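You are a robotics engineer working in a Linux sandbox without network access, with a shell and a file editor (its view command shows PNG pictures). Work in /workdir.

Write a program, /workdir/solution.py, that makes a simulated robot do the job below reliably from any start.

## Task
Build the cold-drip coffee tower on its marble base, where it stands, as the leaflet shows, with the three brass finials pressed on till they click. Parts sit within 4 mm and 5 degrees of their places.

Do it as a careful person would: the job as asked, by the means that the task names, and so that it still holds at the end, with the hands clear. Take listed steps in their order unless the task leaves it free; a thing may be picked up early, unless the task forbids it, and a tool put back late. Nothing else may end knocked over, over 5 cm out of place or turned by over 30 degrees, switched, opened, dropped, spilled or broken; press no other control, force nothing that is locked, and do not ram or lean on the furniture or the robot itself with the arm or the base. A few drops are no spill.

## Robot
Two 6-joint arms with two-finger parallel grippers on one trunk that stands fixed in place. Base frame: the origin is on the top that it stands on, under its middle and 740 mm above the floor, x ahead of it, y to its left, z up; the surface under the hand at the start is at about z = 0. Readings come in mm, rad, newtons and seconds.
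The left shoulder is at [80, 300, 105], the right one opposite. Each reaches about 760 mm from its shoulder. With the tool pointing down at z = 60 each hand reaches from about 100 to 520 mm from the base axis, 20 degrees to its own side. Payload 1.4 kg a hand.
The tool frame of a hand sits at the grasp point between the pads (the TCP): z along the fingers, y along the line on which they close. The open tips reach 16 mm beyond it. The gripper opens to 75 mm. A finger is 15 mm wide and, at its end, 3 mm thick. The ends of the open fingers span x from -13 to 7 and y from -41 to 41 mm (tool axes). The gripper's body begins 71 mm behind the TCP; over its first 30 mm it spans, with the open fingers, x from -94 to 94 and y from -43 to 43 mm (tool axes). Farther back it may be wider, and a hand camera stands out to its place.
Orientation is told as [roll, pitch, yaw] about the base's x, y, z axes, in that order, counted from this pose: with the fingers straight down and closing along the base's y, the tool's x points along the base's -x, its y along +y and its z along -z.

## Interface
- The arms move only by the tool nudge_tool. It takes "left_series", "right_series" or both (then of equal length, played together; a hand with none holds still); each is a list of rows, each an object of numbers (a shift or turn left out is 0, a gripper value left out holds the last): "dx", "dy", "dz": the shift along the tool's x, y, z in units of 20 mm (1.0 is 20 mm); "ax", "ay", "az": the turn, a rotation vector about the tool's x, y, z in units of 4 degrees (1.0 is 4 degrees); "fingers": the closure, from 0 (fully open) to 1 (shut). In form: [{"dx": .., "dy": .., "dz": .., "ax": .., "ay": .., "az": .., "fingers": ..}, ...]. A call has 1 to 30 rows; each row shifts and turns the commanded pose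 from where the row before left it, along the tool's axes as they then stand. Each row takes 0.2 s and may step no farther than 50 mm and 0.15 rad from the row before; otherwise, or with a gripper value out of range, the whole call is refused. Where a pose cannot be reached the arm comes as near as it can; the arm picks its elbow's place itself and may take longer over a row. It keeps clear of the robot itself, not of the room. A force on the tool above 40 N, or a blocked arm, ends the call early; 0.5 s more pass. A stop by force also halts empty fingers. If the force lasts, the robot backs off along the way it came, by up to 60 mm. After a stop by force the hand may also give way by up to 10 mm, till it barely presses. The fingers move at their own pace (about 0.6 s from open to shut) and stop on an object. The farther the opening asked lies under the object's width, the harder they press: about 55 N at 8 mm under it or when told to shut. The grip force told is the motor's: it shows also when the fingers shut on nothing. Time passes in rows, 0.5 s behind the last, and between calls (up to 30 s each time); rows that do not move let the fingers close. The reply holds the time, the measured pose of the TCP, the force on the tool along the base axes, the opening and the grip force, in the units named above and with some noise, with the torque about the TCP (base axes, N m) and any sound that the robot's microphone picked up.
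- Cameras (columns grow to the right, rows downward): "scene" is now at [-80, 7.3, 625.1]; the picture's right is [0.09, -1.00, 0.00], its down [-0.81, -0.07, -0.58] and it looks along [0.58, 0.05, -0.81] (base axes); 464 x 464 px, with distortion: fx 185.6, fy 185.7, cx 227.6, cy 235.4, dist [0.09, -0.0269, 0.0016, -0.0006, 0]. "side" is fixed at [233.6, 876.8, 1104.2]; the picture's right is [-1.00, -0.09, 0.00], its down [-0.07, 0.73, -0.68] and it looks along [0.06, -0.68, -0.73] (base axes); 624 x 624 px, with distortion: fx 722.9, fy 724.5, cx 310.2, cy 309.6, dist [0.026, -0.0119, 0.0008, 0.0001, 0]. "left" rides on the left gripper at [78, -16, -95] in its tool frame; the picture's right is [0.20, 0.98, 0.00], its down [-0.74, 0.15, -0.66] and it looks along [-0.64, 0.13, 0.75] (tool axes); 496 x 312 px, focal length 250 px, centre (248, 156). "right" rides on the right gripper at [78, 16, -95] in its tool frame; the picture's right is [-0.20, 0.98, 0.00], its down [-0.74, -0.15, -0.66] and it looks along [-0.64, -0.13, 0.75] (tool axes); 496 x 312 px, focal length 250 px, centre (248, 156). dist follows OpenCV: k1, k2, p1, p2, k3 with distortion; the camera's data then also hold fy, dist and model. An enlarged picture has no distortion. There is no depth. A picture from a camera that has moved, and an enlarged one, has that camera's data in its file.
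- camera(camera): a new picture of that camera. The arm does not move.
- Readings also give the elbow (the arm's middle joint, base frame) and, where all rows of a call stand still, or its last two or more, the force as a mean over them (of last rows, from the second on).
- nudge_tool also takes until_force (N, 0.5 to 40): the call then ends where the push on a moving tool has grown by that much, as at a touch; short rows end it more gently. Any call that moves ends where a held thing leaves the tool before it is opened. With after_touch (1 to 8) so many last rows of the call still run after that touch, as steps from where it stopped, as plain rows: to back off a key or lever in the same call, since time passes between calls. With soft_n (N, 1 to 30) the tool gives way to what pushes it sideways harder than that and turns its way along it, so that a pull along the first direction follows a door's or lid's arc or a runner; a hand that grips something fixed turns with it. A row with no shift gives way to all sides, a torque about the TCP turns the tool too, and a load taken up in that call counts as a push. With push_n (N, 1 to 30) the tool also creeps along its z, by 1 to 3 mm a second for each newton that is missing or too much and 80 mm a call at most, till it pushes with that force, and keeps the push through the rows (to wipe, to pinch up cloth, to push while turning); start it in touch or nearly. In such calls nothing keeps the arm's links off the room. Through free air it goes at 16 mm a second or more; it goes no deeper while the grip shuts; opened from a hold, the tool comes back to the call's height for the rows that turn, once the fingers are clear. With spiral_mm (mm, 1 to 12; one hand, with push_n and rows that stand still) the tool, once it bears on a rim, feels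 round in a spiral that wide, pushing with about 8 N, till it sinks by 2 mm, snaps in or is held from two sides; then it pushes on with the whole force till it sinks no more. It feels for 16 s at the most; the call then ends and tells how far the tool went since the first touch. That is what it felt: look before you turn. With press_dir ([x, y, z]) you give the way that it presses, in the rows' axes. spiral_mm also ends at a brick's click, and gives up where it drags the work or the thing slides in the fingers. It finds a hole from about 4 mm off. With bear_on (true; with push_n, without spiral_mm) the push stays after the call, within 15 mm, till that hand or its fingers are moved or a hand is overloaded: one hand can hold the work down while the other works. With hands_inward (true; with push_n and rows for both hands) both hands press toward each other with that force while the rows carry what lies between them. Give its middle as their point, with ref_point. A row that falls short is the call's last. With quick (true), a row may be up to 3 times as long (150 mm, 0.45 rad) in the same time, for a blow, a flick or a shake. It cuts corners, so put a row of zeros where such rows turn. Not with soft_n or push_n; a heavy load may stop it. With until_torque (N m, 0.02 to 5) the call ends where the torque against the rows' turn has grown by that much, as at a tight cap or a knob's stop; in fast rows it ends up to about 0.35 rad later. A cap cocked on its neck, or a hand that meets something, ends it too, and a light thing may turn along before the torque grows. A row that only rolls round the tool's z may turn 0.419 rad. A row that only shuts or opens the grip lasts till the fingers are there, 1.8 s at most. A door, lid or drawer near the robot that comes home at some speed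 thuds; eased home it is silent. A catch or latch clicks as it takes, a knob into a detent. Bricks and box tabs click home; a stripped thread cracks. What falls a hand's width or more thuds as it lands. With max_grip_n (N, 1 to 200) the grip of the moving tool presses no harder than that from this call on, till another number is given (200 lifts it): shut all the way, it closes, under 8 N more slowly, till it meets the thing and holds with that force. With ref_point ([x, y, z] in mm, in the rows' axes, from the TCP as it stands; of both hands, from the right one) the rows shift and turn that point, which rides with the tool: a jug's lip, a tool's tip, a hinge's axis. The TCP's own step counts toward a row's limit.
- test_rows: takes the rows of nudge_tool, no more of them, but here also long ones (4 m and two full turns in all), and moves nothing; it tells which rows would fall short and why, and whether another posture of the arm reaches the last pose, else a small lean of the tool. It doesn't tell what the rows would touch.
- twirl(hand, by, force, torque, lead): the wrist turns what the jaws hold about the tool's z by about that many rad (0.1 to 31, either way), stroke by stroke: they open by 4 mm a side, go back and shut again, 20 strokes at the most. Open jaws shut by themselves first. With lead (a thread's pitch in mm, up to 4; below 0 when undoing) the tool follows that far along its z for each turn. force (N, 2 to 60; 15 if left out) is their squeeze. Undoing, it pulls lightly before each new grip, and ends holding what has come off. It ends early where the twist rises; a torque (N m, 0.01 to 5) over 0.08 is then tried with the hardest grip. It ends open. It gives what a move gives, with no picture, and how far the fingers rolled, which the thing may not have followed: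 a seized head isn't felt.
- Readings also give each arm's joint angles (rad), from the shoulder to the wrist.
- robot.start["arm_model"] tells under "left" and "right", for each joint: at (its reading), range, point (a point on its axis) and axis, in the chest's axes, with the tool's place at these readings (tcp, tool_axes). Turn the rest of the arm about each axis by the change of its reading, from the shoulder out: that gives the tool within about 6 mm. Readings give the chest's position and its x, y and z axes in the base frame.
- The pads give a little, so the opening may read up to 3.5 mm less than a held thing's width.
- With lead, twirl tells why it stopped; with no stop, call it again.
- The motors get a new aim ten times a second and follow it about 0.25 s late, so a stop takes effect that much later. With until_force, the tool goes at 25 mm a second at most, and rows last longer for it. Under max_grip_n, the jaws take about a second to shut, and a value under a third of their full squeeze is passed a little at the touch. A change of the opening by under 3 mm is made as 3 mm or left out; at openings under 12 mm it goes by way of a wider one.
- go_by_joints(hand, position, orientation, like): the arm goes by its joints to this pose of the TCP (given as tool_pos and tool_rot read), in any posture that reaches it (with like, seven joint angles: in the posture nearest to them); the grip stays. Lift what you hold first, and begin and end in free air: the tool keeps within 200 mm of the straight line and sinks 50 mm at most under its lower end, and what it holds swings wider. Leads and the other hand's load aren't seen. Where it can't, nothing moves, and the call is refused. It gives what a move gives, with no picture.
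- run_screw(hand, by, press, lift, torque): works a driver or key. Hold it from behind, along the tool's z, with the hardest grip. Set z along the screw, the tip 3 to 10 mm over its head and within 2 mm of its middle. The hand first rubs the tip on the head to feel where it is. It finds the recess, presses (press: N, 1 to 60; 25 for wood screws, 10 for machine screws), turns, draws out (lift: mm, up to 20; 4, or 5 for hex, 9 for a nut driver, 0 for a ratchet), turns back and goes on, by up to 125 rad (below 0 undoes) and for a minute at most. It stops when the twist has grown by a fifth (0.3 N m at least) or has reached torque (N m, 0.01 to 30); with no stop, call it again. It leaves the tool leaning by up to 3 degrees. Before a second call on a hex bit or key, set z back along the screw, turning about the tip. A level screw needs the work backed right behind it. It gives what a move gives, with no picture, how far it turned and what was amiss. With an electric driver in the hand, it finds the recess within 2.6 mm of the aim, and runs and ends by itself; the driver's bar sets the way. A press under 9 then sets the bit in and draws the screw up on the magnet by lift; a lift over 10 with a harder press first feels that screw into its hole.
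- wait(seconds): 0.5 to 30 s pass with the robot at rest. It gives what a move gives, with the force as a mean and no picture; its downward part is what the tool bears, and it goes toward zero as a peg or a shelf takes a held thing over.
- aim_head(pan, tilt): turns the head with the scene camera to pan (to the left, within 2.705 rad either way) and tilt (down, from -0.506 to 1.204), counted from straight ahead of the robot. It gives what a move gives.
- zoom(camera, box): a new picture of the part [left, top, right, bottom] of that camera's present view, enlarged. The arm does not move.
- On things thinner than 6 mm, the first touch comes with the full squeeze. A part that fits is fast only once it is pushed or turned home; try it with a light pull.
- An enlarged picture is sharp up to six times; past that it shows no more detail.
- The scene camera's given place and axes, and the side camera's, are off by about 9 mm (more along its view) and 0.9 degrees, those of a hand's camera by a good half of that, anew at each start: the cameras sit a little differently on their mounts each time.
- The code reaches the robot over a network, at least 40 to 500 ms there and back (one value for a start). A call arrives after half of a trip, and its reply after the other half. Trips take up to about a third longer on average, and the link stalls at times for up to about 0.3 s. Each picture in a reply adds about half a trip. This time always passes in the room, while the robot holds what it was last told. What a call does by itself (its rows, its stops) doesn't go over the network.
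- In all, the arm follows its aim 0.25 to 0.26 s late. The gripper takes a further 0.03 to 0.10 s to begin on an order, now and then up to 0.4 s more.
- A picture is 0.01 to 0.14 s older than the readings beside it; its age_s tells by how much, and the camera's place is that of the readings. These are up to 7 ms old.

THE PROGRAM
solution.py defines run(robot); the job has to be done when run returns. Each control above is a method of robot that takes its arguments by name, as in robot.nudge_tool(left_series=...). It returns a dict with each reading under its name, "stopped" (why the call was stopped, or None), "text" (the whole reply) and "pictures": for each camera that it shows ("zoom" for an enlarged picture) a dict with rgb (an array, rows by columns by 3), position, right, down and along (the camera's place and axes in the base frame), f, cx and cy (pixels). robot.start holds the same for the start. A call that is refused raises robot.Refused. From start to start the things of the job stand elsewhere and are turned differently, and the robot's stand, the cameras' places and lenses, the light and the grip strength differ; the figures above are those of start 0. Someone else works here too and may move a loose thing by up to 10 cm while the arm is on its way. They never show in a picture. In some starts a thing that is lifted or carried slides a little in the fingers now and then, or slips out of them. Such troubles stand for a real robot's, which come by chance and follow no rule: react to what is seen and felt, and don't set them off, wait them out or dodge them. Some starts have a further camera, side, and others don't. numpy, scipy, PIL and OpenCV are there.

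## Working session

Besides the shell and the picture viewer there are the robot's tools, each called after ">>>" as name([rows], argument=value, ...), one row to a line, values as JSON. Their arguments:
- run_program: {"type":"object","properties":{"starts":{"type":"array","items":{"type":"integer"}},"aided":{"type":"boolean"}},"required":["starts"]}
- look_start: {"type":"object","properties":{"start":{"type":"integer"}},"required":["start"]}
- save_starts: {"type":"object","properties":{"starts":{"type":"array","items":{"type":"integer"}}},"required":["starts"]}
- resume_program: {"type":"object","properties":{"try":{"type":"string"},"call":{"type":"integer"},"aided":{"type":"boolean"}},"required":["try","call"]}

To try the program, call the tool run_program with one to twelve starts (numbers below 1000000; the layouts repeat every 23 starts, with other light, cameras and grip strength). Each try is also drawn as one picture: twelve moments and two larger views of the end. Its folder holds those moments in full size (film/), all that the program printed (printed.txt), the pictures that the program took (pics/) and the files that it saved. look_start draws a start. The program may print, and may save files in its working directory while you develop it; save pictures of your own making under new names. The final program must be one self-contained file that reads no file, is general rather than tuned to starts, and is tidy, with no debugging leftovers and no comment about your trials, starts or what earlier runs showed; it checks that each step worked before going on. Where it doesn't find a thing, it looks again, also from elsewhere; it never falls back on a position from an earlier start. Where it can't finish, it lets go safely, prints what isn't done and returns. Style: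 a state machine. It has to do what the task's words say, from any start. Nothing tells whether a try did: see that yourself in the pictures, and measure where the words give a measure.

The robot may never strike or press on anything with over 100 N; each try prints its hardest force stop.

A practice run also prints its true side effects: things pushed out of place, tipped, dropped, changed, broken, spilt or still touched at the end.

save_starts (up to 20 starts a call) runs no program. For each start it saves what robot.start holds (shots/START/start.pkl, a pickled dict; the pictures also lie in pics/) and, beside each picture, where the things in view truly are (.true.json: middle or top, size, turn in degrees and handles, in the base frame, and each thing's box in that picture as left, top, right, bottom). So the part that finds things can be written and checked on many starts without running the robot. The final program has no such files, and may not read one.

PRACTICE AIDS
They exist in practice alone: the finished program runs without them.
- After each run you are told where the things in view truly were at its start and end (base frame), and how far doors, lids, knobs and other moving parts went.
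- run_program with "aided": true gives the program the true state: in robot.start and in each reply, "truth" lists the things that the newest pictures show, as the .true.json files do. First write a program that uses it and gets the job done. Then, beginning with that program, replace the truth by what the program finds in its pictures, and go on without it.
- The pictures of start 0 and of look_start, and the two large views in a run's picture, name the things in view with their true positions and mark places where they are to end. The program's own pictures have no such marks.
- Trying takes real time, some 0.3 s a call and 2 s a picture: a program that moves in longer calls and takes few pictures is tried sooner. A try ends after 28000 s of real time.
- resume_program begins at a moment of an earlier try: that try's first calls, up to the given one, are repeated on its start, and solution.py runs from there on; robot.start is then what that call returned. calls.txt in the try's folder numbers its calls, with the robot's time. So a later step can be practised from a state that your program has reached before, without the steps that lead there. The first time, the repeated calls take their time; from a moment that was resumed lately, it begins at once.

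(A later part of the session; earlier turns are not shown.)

```bash
cd /workdir && ls && ls runs | tail -15 && wc -l src/*.py
```

```text
_all.py
arm0.py
ba.py
ba0.pkl
ba1.pkl
ba2.pkl
build.sh
cal.pkl
close2.pkl
crop.py
dbg.py
dev.py
exp1.py
fake.py
kin.py
lg.sh
lib.py
mont.py
old
ov.py
pics
plot.py
runs
shape.py
shots
solution.py
src
start0
survey.py
survey2.py
t1.py
t10.py
t11.py
t12.py
t13.py
t14.py
t15.py
t16.py
t17.py
t18.py
t2.py
t20.py
t21.py
t22.py
t23.py
t24.py
t25.py
t26.py
t3.py
t30.py
t31.py
t32.py
t33.py
t34.py
t35.py
t36.py
t37.py
t38.py
t39.py
t4.py
t40.py
t41.py
t42.py
t43.py
t44.py
t45.py
t46.py
t47.py
t48.py
t49.py
t5.py
t50.py
t51.py
t52.py
t53.py
t54.py
t55.py
t56.py
t57.py
t58.py
t6.py
t7.py
t8.py
t9.py
v
vis.py
x1.py
x2.py
x20.py
xarm.py
021_start90
022_start55
023_start55
024_start55
025_start113
025_start69
025_start70
025_start72
025_start73
025_start75
025_start76
025_start78
025_start84
025_start87
025_start98
   127 src/a_geometry.py
   255 src/b_shapes.py
   197 src/c_arm.py
   178 src/d_view.py
   238 src/e_world.py
   175 src/g_paths.py
   202 src/gs_search.py
   148 src/h_hands.py
   213 src/i_grasps.py
   146 src/j_eyes.py
   446 src/k_job.py
  2325 total
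```

```bash
cd /workdir && cat src/k_job.py
```

```text
# --------------------------------------------------------------------------------------------------------- job

MOST_SETBACKS = 10
ABSENT = 0.48
GIVE_PER_NEWTON = 0.35
SLIP = spread(4.5, 7 * DEG, 10)
NUDGE = spread(6, 6 * DEG, 3)
ROCKING_PUSHES = (0.75, 1.5, 3, 4.5, 6)


@dataclass(eq=False)
class Step:
    """A step of the leaflet: a part of this kind goes to this point of the parts that the carrying steps placed."""
    name: str
    kind: Kind
    carriers: list
    point: tuple
    part: Body = None
    setbacks: int = 0
    failed: list = field(default_factory=list)

    def seat(self):
        """The pose that the part is to have: level, and turned to the pins where several parts carry it."""
        points = np.array([apply(step.part.pose, np.array([self.point], float))[0] for step in self.carriers])
        spokes = (points - points.mean(0)) @ [1, 1j, 0]
        spin = np.angle(np.vdot(np.array(PINS) @ [1, 1j], spokes)) if len(points) > 1 else 0
        return pose(points.mean(0), turn(2, spin))

    def fits(self, part):
        """Whether a part sits well in this step's place."""
        seat = self.seat()
        return (norm(part.middle - along(seat, self.kind.height / 2)) < 3.2
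                and angle_between(part.pose[:3, 2], UP) < 4 * DEG)

    def below(self):
        """The steps that carry this one, and those that carry them."""
        return self.carriers + [step for carrier in self.carriers for step in carrier.below()]


def leaflet(base):
    """The steps in their order."""
    base = Step('base', BASE, [], (), base)
    carafe = Step('carafe', CARAFE, [base], (0, 0, BASE_TOP))
    long_posts = [Step(f'long post {i + 1}', LONG_POST, [base], (*pin, BASE_TOP)) for i, pin in enumerate(PINS)]
    lower = Step('lower shelf', SHELF, long_posts, (0, 0, LONG_POST.height - PIN_LENGTH))
    cup = Step('brew cup', CUP, [lower], (0, 0, SHELF_TOP - STEP))
    disc = Step('filter disc', FILTER, [cup], (0, 0, CUP.height - HANDLING[FILTER].depth))
    screen = Step('drip screen', SCREEN, [cup], (0, 0, CUP.height - HANDLING[SCREEN].depth))
    short_posts = [Step(f'short post {i + 1}', SHORT_POST, [below], (0, 0, LONG_POST.height - PIN_LENGTH + SHELF_TOP))
                   for i, below in enumerate(long_posts)]
    upper = Step('upper shelf', SHELF, short_posts, (0, 0, SHORT_POST.height - PIN_LENGTH))
    finials = [Step(f'finial {i + 1}', FINIAL, [below], (0, 0, SHORT_POST.height - PIN_LENGTH + SHELF_TOP))
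               for i, below in enumerate(short_posts)]
    tank = Step('water tank', TANK, [upper], (0, 0, SHELF_TOP - STEP))
    lid = Step('lid', LID, [tank], (0, 0, TANK.height - HANDLING[LID].depth))
    return [carafe, long_posts[0], long_posts[2], long_posts[1], lower, cup, disc, screen, *short_posts, upper,
            *finials, tank, lid]


class State(Enum):
    RISE = auto()
    SURVEY = auto()
    CHOOSE = auto()
    FIND = auto()
    REACH = auto()
    GRASP = auto()
    CARRY = auto()
    SEAT = auto()
    PRESS = auto()
    RELEASE = auto()
    CHECK = auto()
    RECOVER = auto()
    LET_GO = auto()
    WITHDRAW = auto()
    END = auto()


GIVING_UP = {State.LET_GO: State.WITHDRAW, State.WITHDRAW: State.END}


class Job:
    """The state machine. Each state is the method of that name and returns the next; a setback leads to RECOVER."""

    def __init__(self, robot):
        self.robot, self.world = robot, World(robot.start)
        self.hands = Hands(robot, self.world)
        self.eyes = Eyes(self.hands)
        self.step = Step('survey', None, [], ())
        self.steps, self.plan, self.fit = [], None, None
        self.empty_sag = self.laden_sag = None

    def run(self, state=State.RISE):
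        while state is not State.END:
            dbg_state(self, state)  #dbg
            try:
                state = getattr(self, state.name.lower())()
            except (Setback, self.robot.Refused) as setback:
                print(f'{self.step.name}: {setback}')
                dbg('SETBACK', self.step.name, setback)  #dbg
                self.step.setbacks += 1
                state = State.RECOVER if self.step.setbacks < 2 * MOST_SETBACKS else GIVING_UP.get(state, State.LET_GO)
        undone = [step.name for step in self.steps if not step.part] if self.steps else ['the whole tower']
        print('Not done: ' + ', '.join(undone) if undone else 'The tower is built.')

    @property
    def handling(self):
        return HANDLING[self.step.kind] if self.plan.rest is None else putting_by(self.step.kind)

    def goal(self):
        return self.step.seat() if self.plan.rest is None else self.plan.rest

    def target(self, height):
        """The tool's pose that has the part so high over its goal."""
        return shifted(self.goal() @ self.fit, height * UP) @ inverse(self.plan.part.local)

    def offset(self):
        return between(self.goal() @ self.fit, self.plan.part.pose)

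    def loose_parts(self):
        placed = [step.part for step in self.steps]
        return [thing for thing in self.world.things if thing.kind in KIT and thing not in placed]

    def landmarks(self):
        """The things that show where the goal is, the one that bears the part first."""
        if self.plan.rest is not None:
            return [self.world.mat]
        steps = self.step.below() + [step for step in self.steps if step.kind is SHELF and step.part]
        parts = [step.part for step in steps if along(step.part.pose, step.kind.height)[2] > self.goal()[2, 3] - 125]
        return list(dict.fromkeys(parts))

    def watch(self, leeway, own=True):
        """Measures the part and its goal with the cameras of both arms. Returns the part's support in each view."""
        arm, part = self.plan.arm, self.plan.part
        things, frame = self.landmarks() + [part], frame_round(part.kind, [part.pose, self.goal()], 25)
        cameras = [(arm, None)] * own + [(self.world.other(arm), frame)]
        looks = [self.eyes.look(camera, things, points, {part: leeway}) for camera, points in cameras]
        dbg('   offset', dbg_twist(self.goal() @ self.fit, part.pose), 'F', arm.force, 'doubt %.2f' % self.world.doubt(part, things[0]))  #dbg
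        surroundings = [support for look in looks for thing, support in look.items() if thing is not part]
        if len(surroundings) > 1 and np.mean(surroundings) < ABSENT:
            raise Setback('what is to bear the part is not as it was')
        return [look[part] for look in looks if part in look]

    def post_observer(self, height):
        """Takes the idle arm's camera to a new view of the spot so high over the goal."""
        arm, part = self.plan.arm, self.plan.part
        return self.eyes.aim(self.world.other(arm), self.goal()[:3, 3] + height * UP, max(2 * part.kind.radius, 40),
                             200, 35 * DEG, [arm.camera.pose[:3, 3]], [part])

    def confirm(self, test, leeway):
        """Like watch, but from two more sides if the part shows badly or fails the test."""
        supports = self.watch(leeway)
        for _ in range(2):
            if max(supports, default=0) >= self.world.LEAST_SUPPORT and test():
                break
            self.world.loosen(self.plan.part, leeway / 9)
            if self.post_observer(self.plan.part.kind.height / 2):
                supports += self.watch(leeway, own=False)
        return supports

    def rise(self):
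        """Lifts the hands from among the parts."""
        for arm in self.world.arms:
            self.hands.set_fingers(arm, 30)
            if not self.hands.slide(arm, arm.foot @ pose((325, 0, 235), turn(1, -33 * DEG) @ DOWNWARD), 14):
                raise Setback(f'the {arm.side} hand was stopped as it rose')
        return State.SURVEY

    def survey(self):
        """Finds the base and the parts, and looks again from other sides while some are missing."""
        for _ in range(3):
            self.eyes.survey()
            if not self.eyes.missing():
                break
        self.steps = leaflet(self.world.base)
        return State.CHOOSE

    def choose(self):
        """Takes the next step of the leaflet and plans which arm takes which part, and how."""
        world, step = self.world, next((step for step in self.steps if not step.part), None)
        if step is None or step.setbacks >= MOST_SETBACKS:
            return State.WITHDRAW
        self.step, self.plan = step, None
        parts = [thing for thing in self.loose_parts() if thing.kind is step.kind]
        if world.uncharted or not parts or not all(thing.sure for thing in world.things):
            return State.FIND
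        leaning = [part for part in parts if 5 * DEG < angle_between(part.pose[:3, 2], UP) < 30 * DEG]
        self.plan = (leaning and plan_move(world, leaning, step.seat(), step.failed)
                     or plan_move(world, parts, step.seat(), step.failed)
                     or cheapest(filter(None, (plan_detour(world, part, step.seat(), step.failed) for part in parts))))
        if not self.plan:
            for part in parts:
                part.sure = False
            raise Setback('no grasp serves')
        dbg(step.name, self.plan.arm.side, 'cost', round(self.plan.cost, 1), 'slant', round(math.atan2(-self.plan.grasp[2, 0], -self.plan.grasp[2, 2]) / DEG), 'from', self.plan.part.middle.round(), self.plan.part.pose[:3, 2], 'rest', self.plan.rest is not None and self.plan.rest[:3, 2:].T)  #dbg
        return State.REACH

    def find(self):
        """Looks for a lost part round its last place, at a doubtful one closely, or else over the whole table."""
        world = self.world
        doubtful = [thing for thing in world.things if not thing.sure]
        if world.uncharted:
            self.step.setbacks += 1
            self.eyes.search_round(world.uncharted[-1])
            world.uncharted.pop()
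            if self.eyes.missing() and not world.uncharted:
                self.eyes.survey()
        elif doubtful:
            self.eyes.inspect(doubtful[0])
        else:
            self.step.setbacks += 2
            self.eyes.survey()
        return State.CHOOSE

    def reach(self):
        """Brings the open hand up to the part, and sees that it and its neighbours are still there."""
        world, arm, part = self.world, self.plan.arm, self.plan.part
        opening, expected = HANDLING[part.kind].opening, part.pose
        self.hands.park(world.other(arm))
        self.hands.set_fingers(arm, min(opening, arm.opening))
        self.hands.go(arm, arm.joints(stand_off(world, arm, part.pose @ self.plan.grasp, opening)))
        world.loosen(part, spread(2, 1 * DEG, 0.5))
        near = [thing for thing in world.things if norm(thing.middle - part.middle) < 110 + thing.kind.radius]
        supports = self.eyes.look(arm, list(dict.fromkeys(near + self.loose_parts())), leeway={part: NUDGE})
        for thing in self.loose_parts():
            thing.sure = supports.get(thing, 1) >= ABSENT
        if supports.get(part, 1) < ABSENT:
            world.lose(part)
            raise Setback('the part is not where it was')
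        if supports.get(part, 1) < world.LEAST_SUPPORT:
            part.sure = False
            raise Setback('the part does not lie as it did')
        if norm(between(expected, part.pose)[3:]) > 15 * DEG:
            raise Setback('the part is turned otherwise than it seemed')
        self.hands.set_fingers(arm, opening)
        return State.GRASP

    def grasp(self):
        """Closes in on the part, grips it, lifts it and measures how it sits in the hand."""
        world, hands, arm, part = self.world, self.hands, self.plan.arm, self.plan.part
        handling, tool = HANDLING[part.kind], part.pose @ self.plan.grasp
        start = stand_off(world, arm, tool, arm.opening)
        hands.steer(arm, start, 3, 2)
        hands.steer(arm, twist(start, 0.6 * between(start, tool)), 1, 1)
        if self.eyes.look(arm, [part]).get(part, 1) < ABSENT:
            part.sure = False
            hands.slide(arm, start)
            raise Setback('the part is not between the fingers')
        hands.steer(arm, part.pose @ self.plan.grasp, 1, 3, 6)
        hands.set_fingers(arm, 0, max_grip_n=handling.squeeze)
        dbg('   gap', arm.opening, 'for', handling.width)  #dbg
        if not handling.holds(arm.opening):
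            part.sure = False
            hands.set_fingers(arm, handling.opening)
            hands.slide(arm, start)
            raise Setback('the fingers have missed the part')
        local = inverse(arm.tool()) @ part.pose
        world.put(part, shifted(local, [0, -(local @ self.plan.grasp)[1, 3], 0]), spread(1.5, 2 * DEG), holder=arm)
        arm.held = part
        self.empty_sag = self.laden_sag = arm.sag
        hands.steer(arm, shifted(arm.tool(), handling.rise * UP), 2.5, 3, 6)
        self.laden_sag = arm.sag
        self.eyes.look(arm, [part], leeway={part: SLIP})
        dbg('   in hand', dbg_twist(inverse(self.plan.grasp), part.local), 'gap', arm.opening)  #dbg
        return State.CARRY

    def carry(self):
        """Brings the part over its goal, and has the idle arm look on until both are known well."""
        world, arm, part = self.world, self.plan.arm, self.plan.part
        cost, self.fit = plan_placing(world, arm, self.goal(), self.handling)
        if np.isinf(cost):
            self.put_by()
            return State.CARRY
        self.hands.park(world.other(arm))
        self.hands.go(arm, arm.joints(self.target(self.handling.depth + HOVER)))
        world.loosen(part, spread(1, 1.5 * DEG))
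        self.eyes.look(arm, self.landmarks() + [part], leeway={part: SLIP})
        for _ in range(3 if self.plan.rest is None else 0):
            if self.post_observer(self.handling.depth + HOVER):
                supports = self.watch(SLIP, own=False)
                if max(supports, default=0) >= world.LEAST_SUPPORT and world.doubt(part, self.landmarks()[0]) < 0.9:
                    break
        return State.SEAT

    def put_by(self):
        """Changes the plan so that the part in the hand is set down for a new grasp."""
        plan = plan_putting_by(self.world, self.plan, self.step.seat())
        if not plan:
            raise Setback('the part cannot be set down as it is held')
        self.plan = plan

    def seat(self):
        """Lowers the part into its seat; where it catches, it is rocked under a light push."""
        hands, arm, handling = self.hands, self.plan.arm, self.handling
        hands.steer(arm, self.target(handling.depth + 6), 1, 2)
        self.watch(SLIP)
        hands.steer(arm, self.target(handling.depth + 3), 0.6, 4)
        hands.heard = ''
        height, pushes, push = self.lower(), iter(ROCKING_PUSHES), None
        while height > handling.fall + handling.proud:
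            push = next(pushes, None)
            if not push:
                raise Setback('the part does not go into its place')
            height = self.rock(height, push)
        if push:
            hands.slide(arm, self.target(height), push=0.3, learn=0)
        self.world.strain(arm)

        def seated():
            offset = self.offset()
            return max(norm(offset[:2]), offset[2] - handling.fall) < handling.proud + 1

        self.confirm(seated, SLIP)
        if not seated():
            raise Setback('the part is not in its place')
        return State.PRESS if handling.press else State.RELEASE

    def lower(self):
        """Goes down, in short steps at the seat's mouth, till the part is home or stays behind. Returns its height."""
        arm, handling = self.plan.arm, self.handling
        aim = height = self.offset()[2]
        while height > handling.fall + 0.8 and height - aim < 7:
            aim = min(aim, height) - min(5 if height > handling.depth - 4 else 12, height - handling.fall + 3)
            if not self.hands.slide(arm, self.target(aim), 3, learn=0):
                raise Setback('the hand was stopped as it lowered the part')
            height = self.offset()[2]
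            dbg('   aim %.1f' % aim, 'reads', dbg_twist(self.goal() @ self.fit, self.plan.part.pose), 'F', arm.force)  #dbg
            arm.learn_sag(arm.joints(self.target(height)), 0.3)
        return height

    def rock(self, height, push):
        """Circles the part under a push for as long as it sinks. Returns its height.

        On the seat's mouth a light push lets it slide in wide circles; farther in, its chamfers guide it.
        """
        arm, a = self.plan.arm, np.arange(22) * math.pi / 3
        circles = np.sin(a / 7)[:, None] * np.c_[np.cos(a), np.sin(a), 0 * a]
        before = np.inf
        while self.handling.fall + 0.8 < height < before - 1.5:
            width = 3 + 4 * push if push < 2 and height > self.handling.depth - 2 else 2 + push / 2
            way = arm.joints(shifted(self.target(height), width * circles))
            if not self.hands.follow(arm, way, push=push, learn=0):
                raise Setback('the hand was stopped as it rocked the part')
            before, height = height, self.offset()[2] + GIVE_PER_NEWTON * push
            dbg('   push', push, 'reads', dbg_twist(self.goal() @ self.fit, self.plan.part.pose), 'F', arm.force)  #dbg
        return height

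    def press(self):
        """Pushes a finial straight down in short pulses, harder each time, until it is heard to click."""
        arm = self.plan.arm
        for rows, force in enumerate(np.linspace(19, self.handling.press, 3), 2):
            q = arm.joints(self.target(self.offset()[2]))
            forces = np.r_[4, 8, 10, np.full(rows, force), 10, 5, 2]
            self.hands.play(arm, arm.displaced(q + forces[:, None] * arm.lead_per_newton(q), arm.sag))
            dbg('   press', force, self.hands.heard, 'reads', dbg_twist(self.goal() @ self.fit, self.plan.part.pose), 'F', arm.force)  #dbg
            if 'snap' in self.hands.heard:
                self.step.part = self.plan.part
                return State.RELEASE
        raise Setback('the finial does not click')

    def release(self):
        """Takes the strain off the arm, opens the fingers and backs off."""
        world, arm, part = self.world, self.plan.arm, self.plan.part
        arm.sag = self.empty_sag
        self.hands.slide(arm, self.target(self.offset()[2] - 1), learn=0)
        self.hands.set_fingers(arm, self.handling.opening)
        arm.held = None
        settled = self.goal() @ pose(R=self.fit[:3, :3] @ alignment(UP, self.fit[2, :3]))
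        world.put(part, settled, spread(1.5, 1.5 * DEG, 3, 0.5 * DEG), anchor=self.landmarks()[0])
        world.strain(arm)
        if not self.hands.slide(arm, stand_off(world, arm, arm.tool(), arm.opening), 6):
            raise Setback('the hand was stopped as it left the part')
        return State.CHECK

    def check(self):
        """Sees whether the part sits in its place; if not, it counts as a loose part again."""
        part = self.plan.part
        if self.plan.rest is not None:
            part.sure = max(self.watch(NUDGE), default=0) > 0.72
            self.step.setbacks += 1
            return State.CHOOSE
        supports = self.confirm(lambda: self.step.fits(part), NUDGE)
        if not self.step.part:
            if max(supports, default=1) < ABSENT:
                self.world.lose(part)
                raise Setback('the part has not stayed in its place')
            if not self.step.fits(part):
                raise Setback('the part sits askew')
        self.step.part = part
        self.eyes.aims.clear()
        return State.CHOOSE

    def recover(self):
        """After a setback: a part that is still in the hand is lifted clear and tried again, or put by."""
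        if not self.steps:
            return State.SURVEY if self.step.setbacks < MOST_SETBACKS else State.WITHDRAW
        if not self.plan:
            return State.CHOOSE
        world, arm, part = self.world, self.plan.arm, self.plan.part
        self.step.failed.append(self.plan)
        if not arm.held:
            return State.CHOOSE
        self.hands.call('wait', seconds=1)
        if arm.opening < 3:
            print(f'{self.step.name}: the part has slipped out of the fingers')
            arm.held, arm.sag = None, self.empty_sag
            world.lose(part)
            return State.CHOOSE
        arm.sag = self.laden_sag
        world.strain(arm)
        world.loosen(part, SLIP / 4)
        self.hands.slide(arm, shifted(arm.tool(), self.clearing_lift() * UP), 5, learn=0)
        self.eyes.look(arm, [part], leeway={part: SLIP})
        if self.step.setbacks % 3 == 0 or self.step.setbacks >= MOST_SETBACKS:
            self.put_by()
        return State.CARRY

    def clearing_lift(self):
        """How far the part in the hand has to rise to be clear of its goal."""
        rise = self.handling.depth + HOVER - (self.plan.part.pose - self.goal())[2, 3]
        return max(rise, 8) if norm((self.plan.part.pose - self.goal())[:2, 3]) < 30 else 8

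    def let_go(self):
        """Gives up: a part that is still in a hand is lowered till it touches something, and let go there."""
        for arm in self.world.arms:
            if arm.held:
                aim = arm.tool()
                while (arm.tool() - aim)[2, 3] < 12:
                    aim = shifted(aim, -10 * UP)
                    if not self.hands.slide(arm, aim, 4, learn=0):
                        break
                self.hands.slide(arm, arm.tool(), learn=0)
                self.hands.set_fingers(arm, HANDLING[arm.held.kind].opening)
                self.world.put(arm.held, arm.held.pose, NUDGE)
                arm.held, arm.sag = None, self.empty_sag
                self.hands.slide(arm, stand_off(self.world, arm, arm.tool(), arm.opening), 6)
        return State.WITHDRAW

    def withdraw(self):
        """Takes both hands clear of the tower."""
        for arm in sorted(self.world.arms, key=lambda arm: bool(self.plan) and arm is self.plan.arm):
            self.hands.park(arm)
        return State.END


def run(robot):
    Job(robot).run()
```

```bash
cd /workdir && cat src/a_geometry.py src/b_shapes.py
```

```text
"""Builds the cold-drip coffee tower on its marble base.

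Every part is a solid of revolution, so one edge model serves to find it, to measure it and to keep clear of it.
A Kalman filter holds the places of the parts together with the errors of the arms and of their cameras; each
picture of the hand cameras corrects it. A state machine (class Job) takes the leaflet's steps one by one.
Lengths are in mm, angles in rad, forces in N; poses are 4 x 4 matrices in the base frame.
"""
import math
from copy import copy
from dataclasses import dataclass, field, replace
from enum import Enum, auto
from operator import itemgetter

import cv2
import numpy as np
from scipy.linalg import block_diag
from scipy.sparse.csgraph import dijkstra
from scipy.spatial.transform import Rotation

# ---------------------------------------------------------------------------------------------------- geometry

DEG = math.pi / 180
UP = np.array([0.0, 0.0, 1.0])
LEVEL = np.eye(3)
CHANCE = np.random.default_rng(0)
DOWNWARD = np.diag([-1.0, 1.0, -1.0])


def norm(v):
    return np.linalg.norm(v, axis=-1)


def unit(v):
    v = np.asarray(v, float)
    return v / np.maximum(norm(v), 1e-12)[..., None]


def angle_between(a, b):
    return np.arccos(np.clip(np.sum(unit(a) * unit(b), -1), -1, 1))


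def box_distances(points, box):
    """How far points lie outside a box that is given by its least and greatest x, y and z."""
    beyond = np.maximum(box[0] - points, points - box[1])
    return norm(np.maximum(beyond, 0)) + np.minimum(beyond.max(-1), 0)


def grid(*axes):
    """All combinations of the given values, as one flat array for each axis."""
    return [a.ravel() for a in np.meshgrid(*axes, indexing='ij')]


def turn(axis, angle):
    """Rotation matrices about the x, y or z axis (0, 1, 2)."""
    angle = np.asarray(angle, float)
    R = np.zeros(angle.shape + (3, 3))
    i, j = (axis + 1) % 3, (axis + 2) % 3
    R[..., axis, axis] = 1
    R[..., i, i] = R[..., j, j] = np.cos(angle)
    R[..., j, i] = np.sin(angle)
    R[..., i, j] = -np.sin(angle)
    return R


def rotation(vector):
    return Rotation.from_rotvec(np.array(vector, float)).as_matrix()


def alignment(a, b):
    """The smallest rotation that takes the direction a to the direction b."""
    return rotation(unit(np.cross(a, b) + [1e-9, 0, 0]) * angle_between(a, b)[..., None])


def pose(position=(0, 0, 0), R=LEVEL):
    position = np.asarray(position, float)
    T = np.zeros(np.broadcast_shapes(position.shape[:-1], R.shape[:-2]) + (4, 4))
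    T[..., :3, :3], T[..., :3, 3], T[..., 3, 3] = R, position, 1
    return T


def inverse(T):
    R = T[..., :3, :3].swapaxes(-1, -2)
    return pose(-(R @ T[..., :3, 3:])[..., 0], R)


def apply(T, points):
    return points @ T[..., :3, :3].swapaxes(-1, -2) + T[..., None, :3, 3]


def along(T, height):
    """The point at this height on the z axis of a pose."""
    return T[..., :3, 3] + height * T[..., :3, 2]


def shifted(T, shift):
    return pose(T[..., :3, 3] + shift, T[..., :3, :3])


def twist(T, x):
    """A pose shifted by x[:3] and turned by x[3:] about its own origin."""
    return pose(T[..., :3, 3] + x[..., :3], rotation(x[..., 3:6]) @ T[..., :3, :3])


def between(A, B):
    """The twist that takes the pose A to the pose B."""
    turned = Rotation.from_matrix(B[..., :3, :3] @ A[..., :3, :3].swapaxes(-1, -2)).as_rotvec()
    return np.concatenate([B[..., :3, 3] - A[..., :3, 3], turned], -1)


def motion(points, origin):
    """How points move with a twist about the origin: n x 3 x 6."""
    arm = np.cross(LEVEL, (points - origin)[:, None, :]).swapaxes(1, 2)
    return np.concatenate([np.broadcast_to(LEVEL, arm.shape), arm], 2)


def transfer(origin, point):
    """The matrix that restates a twist about the origin as a twist about the point."""
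    return np.vstack([motion(point[None], origin)[0], np.eye(6)[3:]])


def spread(shift, tilt, rise=None, spin=None):
    """The covariance of a twist; rise and spin are its parts along and about z."""
    rise = shift if rise is None else rise
    spin = tilt if spin is None else spin
    return np.diag(np.square([shift, shift, rise, tilt, tilt, spin]))


# ------------------------------------------------------------------------------------------------------ shapes

class Lathe:
    """A solid of revolution. Its profile (radius, height) runs from the foot outward, up and back in.

    marks are corners of the profile that show as a line though they are blunt, faint ones show no line;
    a clear solid hides nothing.
    """

    def __init__(self, profile, at=(0, 0), marks=(), faint=(), clear=False):
        self.profile = p = np.array(profile, float)
        self.at, self.marks, self.faint, self.clear = np.array([*at, 0.0]), marks, faint, clear
        steps = np.diff(p, axis=0)
        self.length = norm(steps)
        self.normal = n = steps[:, ::-1] * [1, -1] / self.length[:, None]
        mitre = (n[:-1] + n[1:]) / np.maximum(1 + np.sum(n[:-1] * n[1:], 1), 0.5)[:, None]
        self.core = p - 0.25 * np.vstack([n[:1], mitre, n[-1:]])
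        self.core[p[:, 0] == 0, 0] = 0
        self.centre = self.at + UP * (p[:, 1].min() + p[:, 1].max()) / 2
        self.reach = math.hypot(p[:, 0].max(), np.ptp(p[:, 1]) / 2)

    def edges(self, eye, pitch):
        """Points on the lines that show from the eye, pitch rad apart; rows hold a point and its tangent."""
        gap = pitch * max(norm(eye - self.centre), 60)
        rows = [self.flanks(eye - self.at, i, gap) for i in range(len(self.length))]
        rows += [self.circle(eye - self.at, i, gap) for i in range(1, len(self.length))]
        return np.vstack(rows) + np.r_[self.at, 0, 0, 0]

    def flanks(self, eye, i, gap):
        (r0, z0), (r1, z1), (outward, upward) = self.profile[i], self.profile[i + 1], self.normal[i]
        count = round(self.length[i] / gap)
        grazing = (outward * r0 + upward * (z0 - eye[2])) / (outward * norm(eye[:2]) + 1e-9)
        if outward < 0.05 or abs(grazing) >= 1 or not count:
            return np.zeros((0, 6))
        side, s = grid([1, -1], (np.arange(count) + 0.5) / count)
        a = math.atan2(eye[1], eye[0]) + side * math.acos(grazing)
        radial = np.c_[np.cos(a), np.sin(a), 0 * a]
        run = (r1 - r0) * radial + (z1 - z0) * UP
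        return np.c_[r0 * radial + z0 * UP + s[:, None] * run, unit(run)]

    def circle(self, eye, i, gap):
        (r, z), before, after = self.profile[i], self.normal[i - 1], self.normal[i]
        if r == 0 or i in self.faint:
            return np.zeros((0, 6))
        count = max(8, int(2 * math.pi * r / gap))
        a = (np.arange(count) + 0.5) * 2 * math.pi / count
        facing = [n[0] * (norm(eye[:2]) * np.cos(a) - r) + n[1] * (eye[2] - z) > 0 for n in (before, after)]
        convex = before[0] * after[1] - before[1] * after[0] > 1e-3
        sharp = before @ after < 0.55 or i in self.marks
        shows = (facing[0] != facing[1]) & convex | (facing[0] & facing[1] | self.clear) & sharp
        a = a[shows] + math.atan2(eye[1], eye[0])
        return np.c_[r * np.cos(a), r * np.sin(a), 0 * a + z, -np.sin(a), np.cos(a), 0 * a]

    def hides(self, eye, points):
        """Which of the points lie behind the solid."""
        rays, centre = points - eye, self.centre - eye
        nearest = np.clip(rays @ centre / np.sum(rays * rays, 1), 0, 1)
        hidden = norm(rays * nearest[:, None] - centre) < self.reach
        if self.clear or not hidden.any():
            return np.zeros(len(points), bool)
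        (ex, ey, ez), (dx, dy, dz) = eye - self.at, rays[hidden].T[:, :, None]
        (r0, z0), (widen, rise) = self.core[:-1].T, np.diff(self.core, axis=0).T
        with np.errstate(invalid='ignore', divide='ignore'):
            r, dr = r0 + widen / rise * (ez - z0), widen / rise * dz
            a, b, c = dx * dx + dy * dy - dr * dr, ex * dx + ey * dy - r * dr, ex * ex + ey * ey - r * r
            t = (np.multiply.outer([1, -1], np.sqrt(b * b - a * c)) - b) / a
            cone = ((t > 0) & (t < 1) & (np.abs((ez + t * dz - z0) / rise - 0.5) <= 0.5)).any(0)
            t = (z0 + rise / 2 - ez) / dz
            disc = (t > 0) & (t < 1) & (np.abs((np.hypot(ex + t * dx, ey + t * dy) - r0) / widen - 0.5) <= 0.5)
        hidden[hidden] = np.where(np.abs(rise) < 0.3, disc, cone).any(1)
        return hidden


class Wire:
    """A chain of straight edges."""

    def __init__(self, corners):
        self.corners = np.array(corners, float)

    def edges(self, eye, pitch):
        rows = []
        for a, b in zip(self.corners[:-1], self.corners[1:]):
            count = max(1, int(norm(b - a) / (pitch * norm((a + b) / 2 - eye))))
            s = (np.arange(count) + 0.5) / count
            rows.append(np.c_[a + s[:, None] * (b - a), np.tile(unit(b - a), (count, 1))])
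        return np.vstack(rows)

    @staticmethod
    def hides(eye, points):
        return np.zeros(len(points), bool)


class Slab(Wire):
    """A rectangular plate whose top lies at z = 0."""

    def __init__(self, near, far, half_width, thickness):
        super().__init__([(x, y * half_width, 0) for x, y in ((near, 1), (near, -1), (far, -1), (far, 1), (near, 1))])
        self.thickness = thickness

    def edges(self, eye, pitch):
        top = super().edges(eye, pitch)
        faces_eye = np.sum(np.cross(top[:, 3:], UP) * (eye - top[:, :3]), 1) > 0
        return np.vstack([top, top[faces_eye] - [0, 0, self.thickness, 0, 0, 0]])


class Placed:
    """A shape at a pose."""

    def __init__(self, shape, T):
        self.shape, self.pose, self.inverse = shape, T, inverse(T)

    def edges(self, eye, pitch):
        rows = self.shape.edges(apply(self.inverse, eye[None])[0], pitch)
        return np.c_[apply(self.pose, rows[:, :3]), rows[:, 3:] @ self.inverse[:3, :3]]

    def hides(self, eye, points):
        return self.shape.hides(apply(self.inverse, eye[None])[0], apply(self.inverse, points))


@dataclass(eq=False)
class Kind:
    """A kind of thing, in its own frame: z runs up its axis from the foot.

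    shape is what the cameras see; tubes (inner radius, outer radius, bottom, top, x, y) are the room that it takes;
    coat (material, radius, bottom, top) is a cylinder that shows its colour; spins are its distinct turns about z.
    """
    name: str
    shape: list
    tubes: list = ()
    coat: tuple = None
    spins: tuple = (0,)

    def __post_init__(self):
        self.tubes = np.array([(*tube, 0, 0)[:6] for tube in self.tubes], float).reshape(-1, 6)
        self.height = self.tubes[:, 3].max(initial=0)
        self.radius = self.tubes[:, 1].max(initial=0)

    def edges(self, eye, pitch):
        return np.vstack([piece.edges(eye, pitch) for piece in self.shape])

    def hides(self, eye, points):
        return np.any([piece.hides(eye, points) for piece in self.shape], 0)

    def spheres(self):
        """Spheres (x, y, z, radius) that trace the thing's outside."""
        rows = []
        for inner, outer, bottom, top, x, y in self.tubes:
            size = min(outer, (top - bottom) / 2, 10)
            for ring in np.arange(outer - size, inner - size, -22).clip(0):
                count = 1 + int(2 * math.pi * ring / 17)
                a, z = grid(np.arange(count) * 2 * math.pi / count,
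                            np.linspace(bottom + size, top - size, 1 + math.ceil((top - bottom - 2 * size) / 16)))
                rows.append(np.c_[x + ring * np.cos(a), y + ring * np.sin(a), z, 0 * z + size])
        return np.vstack(rows)

    def coat_points(self):
        _, radius, bottom, top = self.coat
        a = np.arange(13) * 2 * math.pi * 5 / 13
        return np.c_[radius * np.cos(a), radius * np.sin(a), np.linspace(bottom, top, 13)]

    def foot_height(self, tilt):
        """How high its foot is over the floor when it is tilted by so much."""
        corners = np.vstack([self.tubes[:, [1, 2]], self.tubes[:, [1, 3]]])
        return (np.stack([np.sin(tilt), -np.cos(tilt)], -1) @ corners.T).max(-1)

    def resting(self, tilt, heading):
        """Its poses at these tilts toward these headings, with its middle over the origin and touching z = 0."""
        R = turn(2, heading) @ turn(1, tilt)
        return pose(-self.height / 2 * R[..., 2] * [1, 1, 0] + self.foot_height(tilt)[..., None] * UP, R)

    def reversals(self, T):
        """If it lies at this pose, the pose that looks much the same: end for end, its widest stretch in place."""
        _, _, bottom, top, _, _ = self.tubes[np.argmax(self.tubes[:, 1])]
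        return [T @ pose((bottom + top) * UP, DOWNWARD)] if abs(T[2, 2]) < 0.3 else []

    def stances(self, headings):
        """The poses in which it stays standing or, toward so many headings, lying."""
        if len(self.spins) > 1:
            return self.resting(np.zeros(len(self.spins)), np.array(self.spins))
        tilts = np.arange(181) * DEG
        middle = np.pad(self.foot_height(tilts) + np.cos(tilts) * self.height / 2, 1, 'reflect')
        steady = tilts[(middle[1:-1] < middle[:-2]) & (middle[1:-1] < middle[2:])]
        tilt, heading = grid(steady, np.arange(headings) * 2 * math.pi / headings)
        distinct = (np.sin(tilt) > 0.1) | (heading == 0)
        return self.resting(tilt[distinct], heading[distinct])


PINS = [(62 * math.cos(a), 62 * math.sin(a)) for a in (0, 120 * DEG, 240 * DEG)]
MAT_TOP = 8
BASE_TOP = 20
SHELF_TOP = 10
PIN_LENGTH = 21
STEP = 32


def post(name, shoulder, wood):
    top = shoulder + PIN_LENGTH
    profile = [(0, 0), (8.4, 0), (9.1, 0.7), (9.1, 14), (9.3, 14.2), (9.3, shoulder), (4.75, shoulder),
               (4.75, top - 1.2), (3.55, top), (0, top)]
    return Kind(name, [Lathe(profile, marks=(3,), faint=(4,))], [(0, 9.3, 0, shoulder), (0, 4.75, shoulder, top)],
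                (wood, 0, 18, shoulder - 4))


def vessel(name, top, glass):
    profile = [(0, 0), (2.8, 0), (3.6, 8.7), (21.6, 21.3), (21.6, STEP), (28, STEP), (28, top), (25, top),
               (25, STEP + 3), (0, STEP + 3)]
    return Kind(name, [Lathe(profile, faint=(2, 8))], [(25, 28, STEP, top), (0, 21.3, 19, STEP + 3), (0, 6, 0, 19)],
                (glass, 17, 45, top - 8))


THIRD_TURN = tuple(np.arange(-56, 60, 8) * DEG)
HOLDERS = [(78, 255), (78, -160)]
HOLDER_TOP = 37
STANDS = [(-70, 272), (-70, -272)]
BASE = Kind('marble base',
            [Lathe([(0, 0), (85, 0), (85, 18), (83, 20), (0, 20)], marks=(2,)),
             Lathe([(36.5, 20), (41.5, 20), (41.5, 22.5), (36.5, 22.5), (36.5, 20.01)])]
            + [Lathe([(0, 20), (4.75, 20), (4.75, 29.8), (3.55, 31), (0, 31)], at=pin) for pin in PINS],
            [(0, 85, 0, 20)] + [(0, 4.75, 20, 31, *pin) for pin in PINS], spins=THIRD_TURN)
BARE_BASE = Kind('marble base', BASE.shape[:2], BASE.tubes[:1], ('white', 55, 19, 21), THIRD_TURN)
MAT = Kind('mat',
           [Slab(-146, 124, 372, MAT_TOP)]
           + [Lathe([(22.5, 0), (27, 0), (27, HOLDER_TOP), (22.5, HOLDER_TOP), (22.5, 0.01)], at=at) for at in HOLDERS],
           [(22.5, 27, 0, HOLDER_TOP, *at) for at in HOLDERS] + [(30, 55, 0, 12, *at) for at in STANDS])
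CARAFE = Kind('carafe',
              [Lathe([(0, 0), (35.6, 0), (35.6, 50), (24.3, 70), (24.3, 92), (22, 92), (22, 89)], clear=True),
               Lathe([(24.3, 72), (26.3, 72), (26.3, 85.8), (24.3, 85.8), (24.3, 72.01)])],
              [(0, 36, 0, 54), (0, 31, 54, 64), (0, 26.3, 64, 92)], ('cork', 25, 78, 80))
LONG_POST = post('long post', 120, 'oak')
SHORT_POST = post('short post', 105, 'walnut')
SHELF = Kind('shelf',
             [Lathe([(22, 0), (76, 0), (76, 10), (22, 10), (22, 0.01)])]
             + [Lathe([(6.4, 10), (5.4, 10), (5.4, 9)], at=pin, clear=True) for pin in PINS],
             [(22, 76, 0, 10)], ('walnut', 66, 6, 8), THIRD_TURN)
SHELF_HOLES = Kind('small holes', SHELF.shape[1:])
CUP = vessel('brew cup', 90, 'amber')
TANK = vessel('water tank', 109, 'blue')
FILTER = Kind('filter disc',
              [Lathe([(0, 0), (23.5, 0), (23.5, 3.3), (2.4, 3.3), (2.4, 30.5), (7, 30.5), (7, 44), (4.3, 47),
                      (0, 47)])],
              [(0, 23.5, 0, 4), (0, 2.4, 4, 31), (0, 7, 31, 47)], ('white', 16, 2, 3))
SCREEN = Kind('drip screen',
              [Lathe([(0, 0), (21.5, 0), (23.3, 1), (23.3, 5.2), (29.5, 5.2), (29.5, 8), (15, 8), (15, 21.3),
                      (14, 22.3), (10.8, 22.3), (10.8, 8), (0, 8)], faint=(10,))],
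              [(0, 23.5, 0, 5), (0, 29.5, 5, 8), (0, 15, 8, 22)], ('steel', 17, 7, 12))
LID = Kind('lid',
           [Lathe([(0, 0), (21.8, 0), (24, 1.8), (24, 7), (29.5, 7), (29.5, 12), (28, 13.5), (5.8, 13.5), (5.8, 17),
                   (9.8, 20), (9.8, 31), (8, 33), (0, 33)], marks=(1, 5, 6, 9, 10, 11))],
           [(0, 24, 0, 7), (0, 29.5, 7, 13.5), (0, 9.8, 13.5, 33)], ('walnut', 20, 9, 13))
FINIAL = Kind('finial',
              [Lathe([(0, 11), (5.25, 11), (5.25, 0), (8.7, 0), (9.5, 0.8), (9.5, 11.5), (11.05, 15.5), (10.7, 21.5),
                      (7.4, 25.3), (0, 26.5)], marks=(4, 5), faint=(1,))],
              [(0, 9.5, 0, 12), (0, 11, 12, 22), (0, 7.5, 22, 26.5)], ('brass', 4, 5, 21))
```

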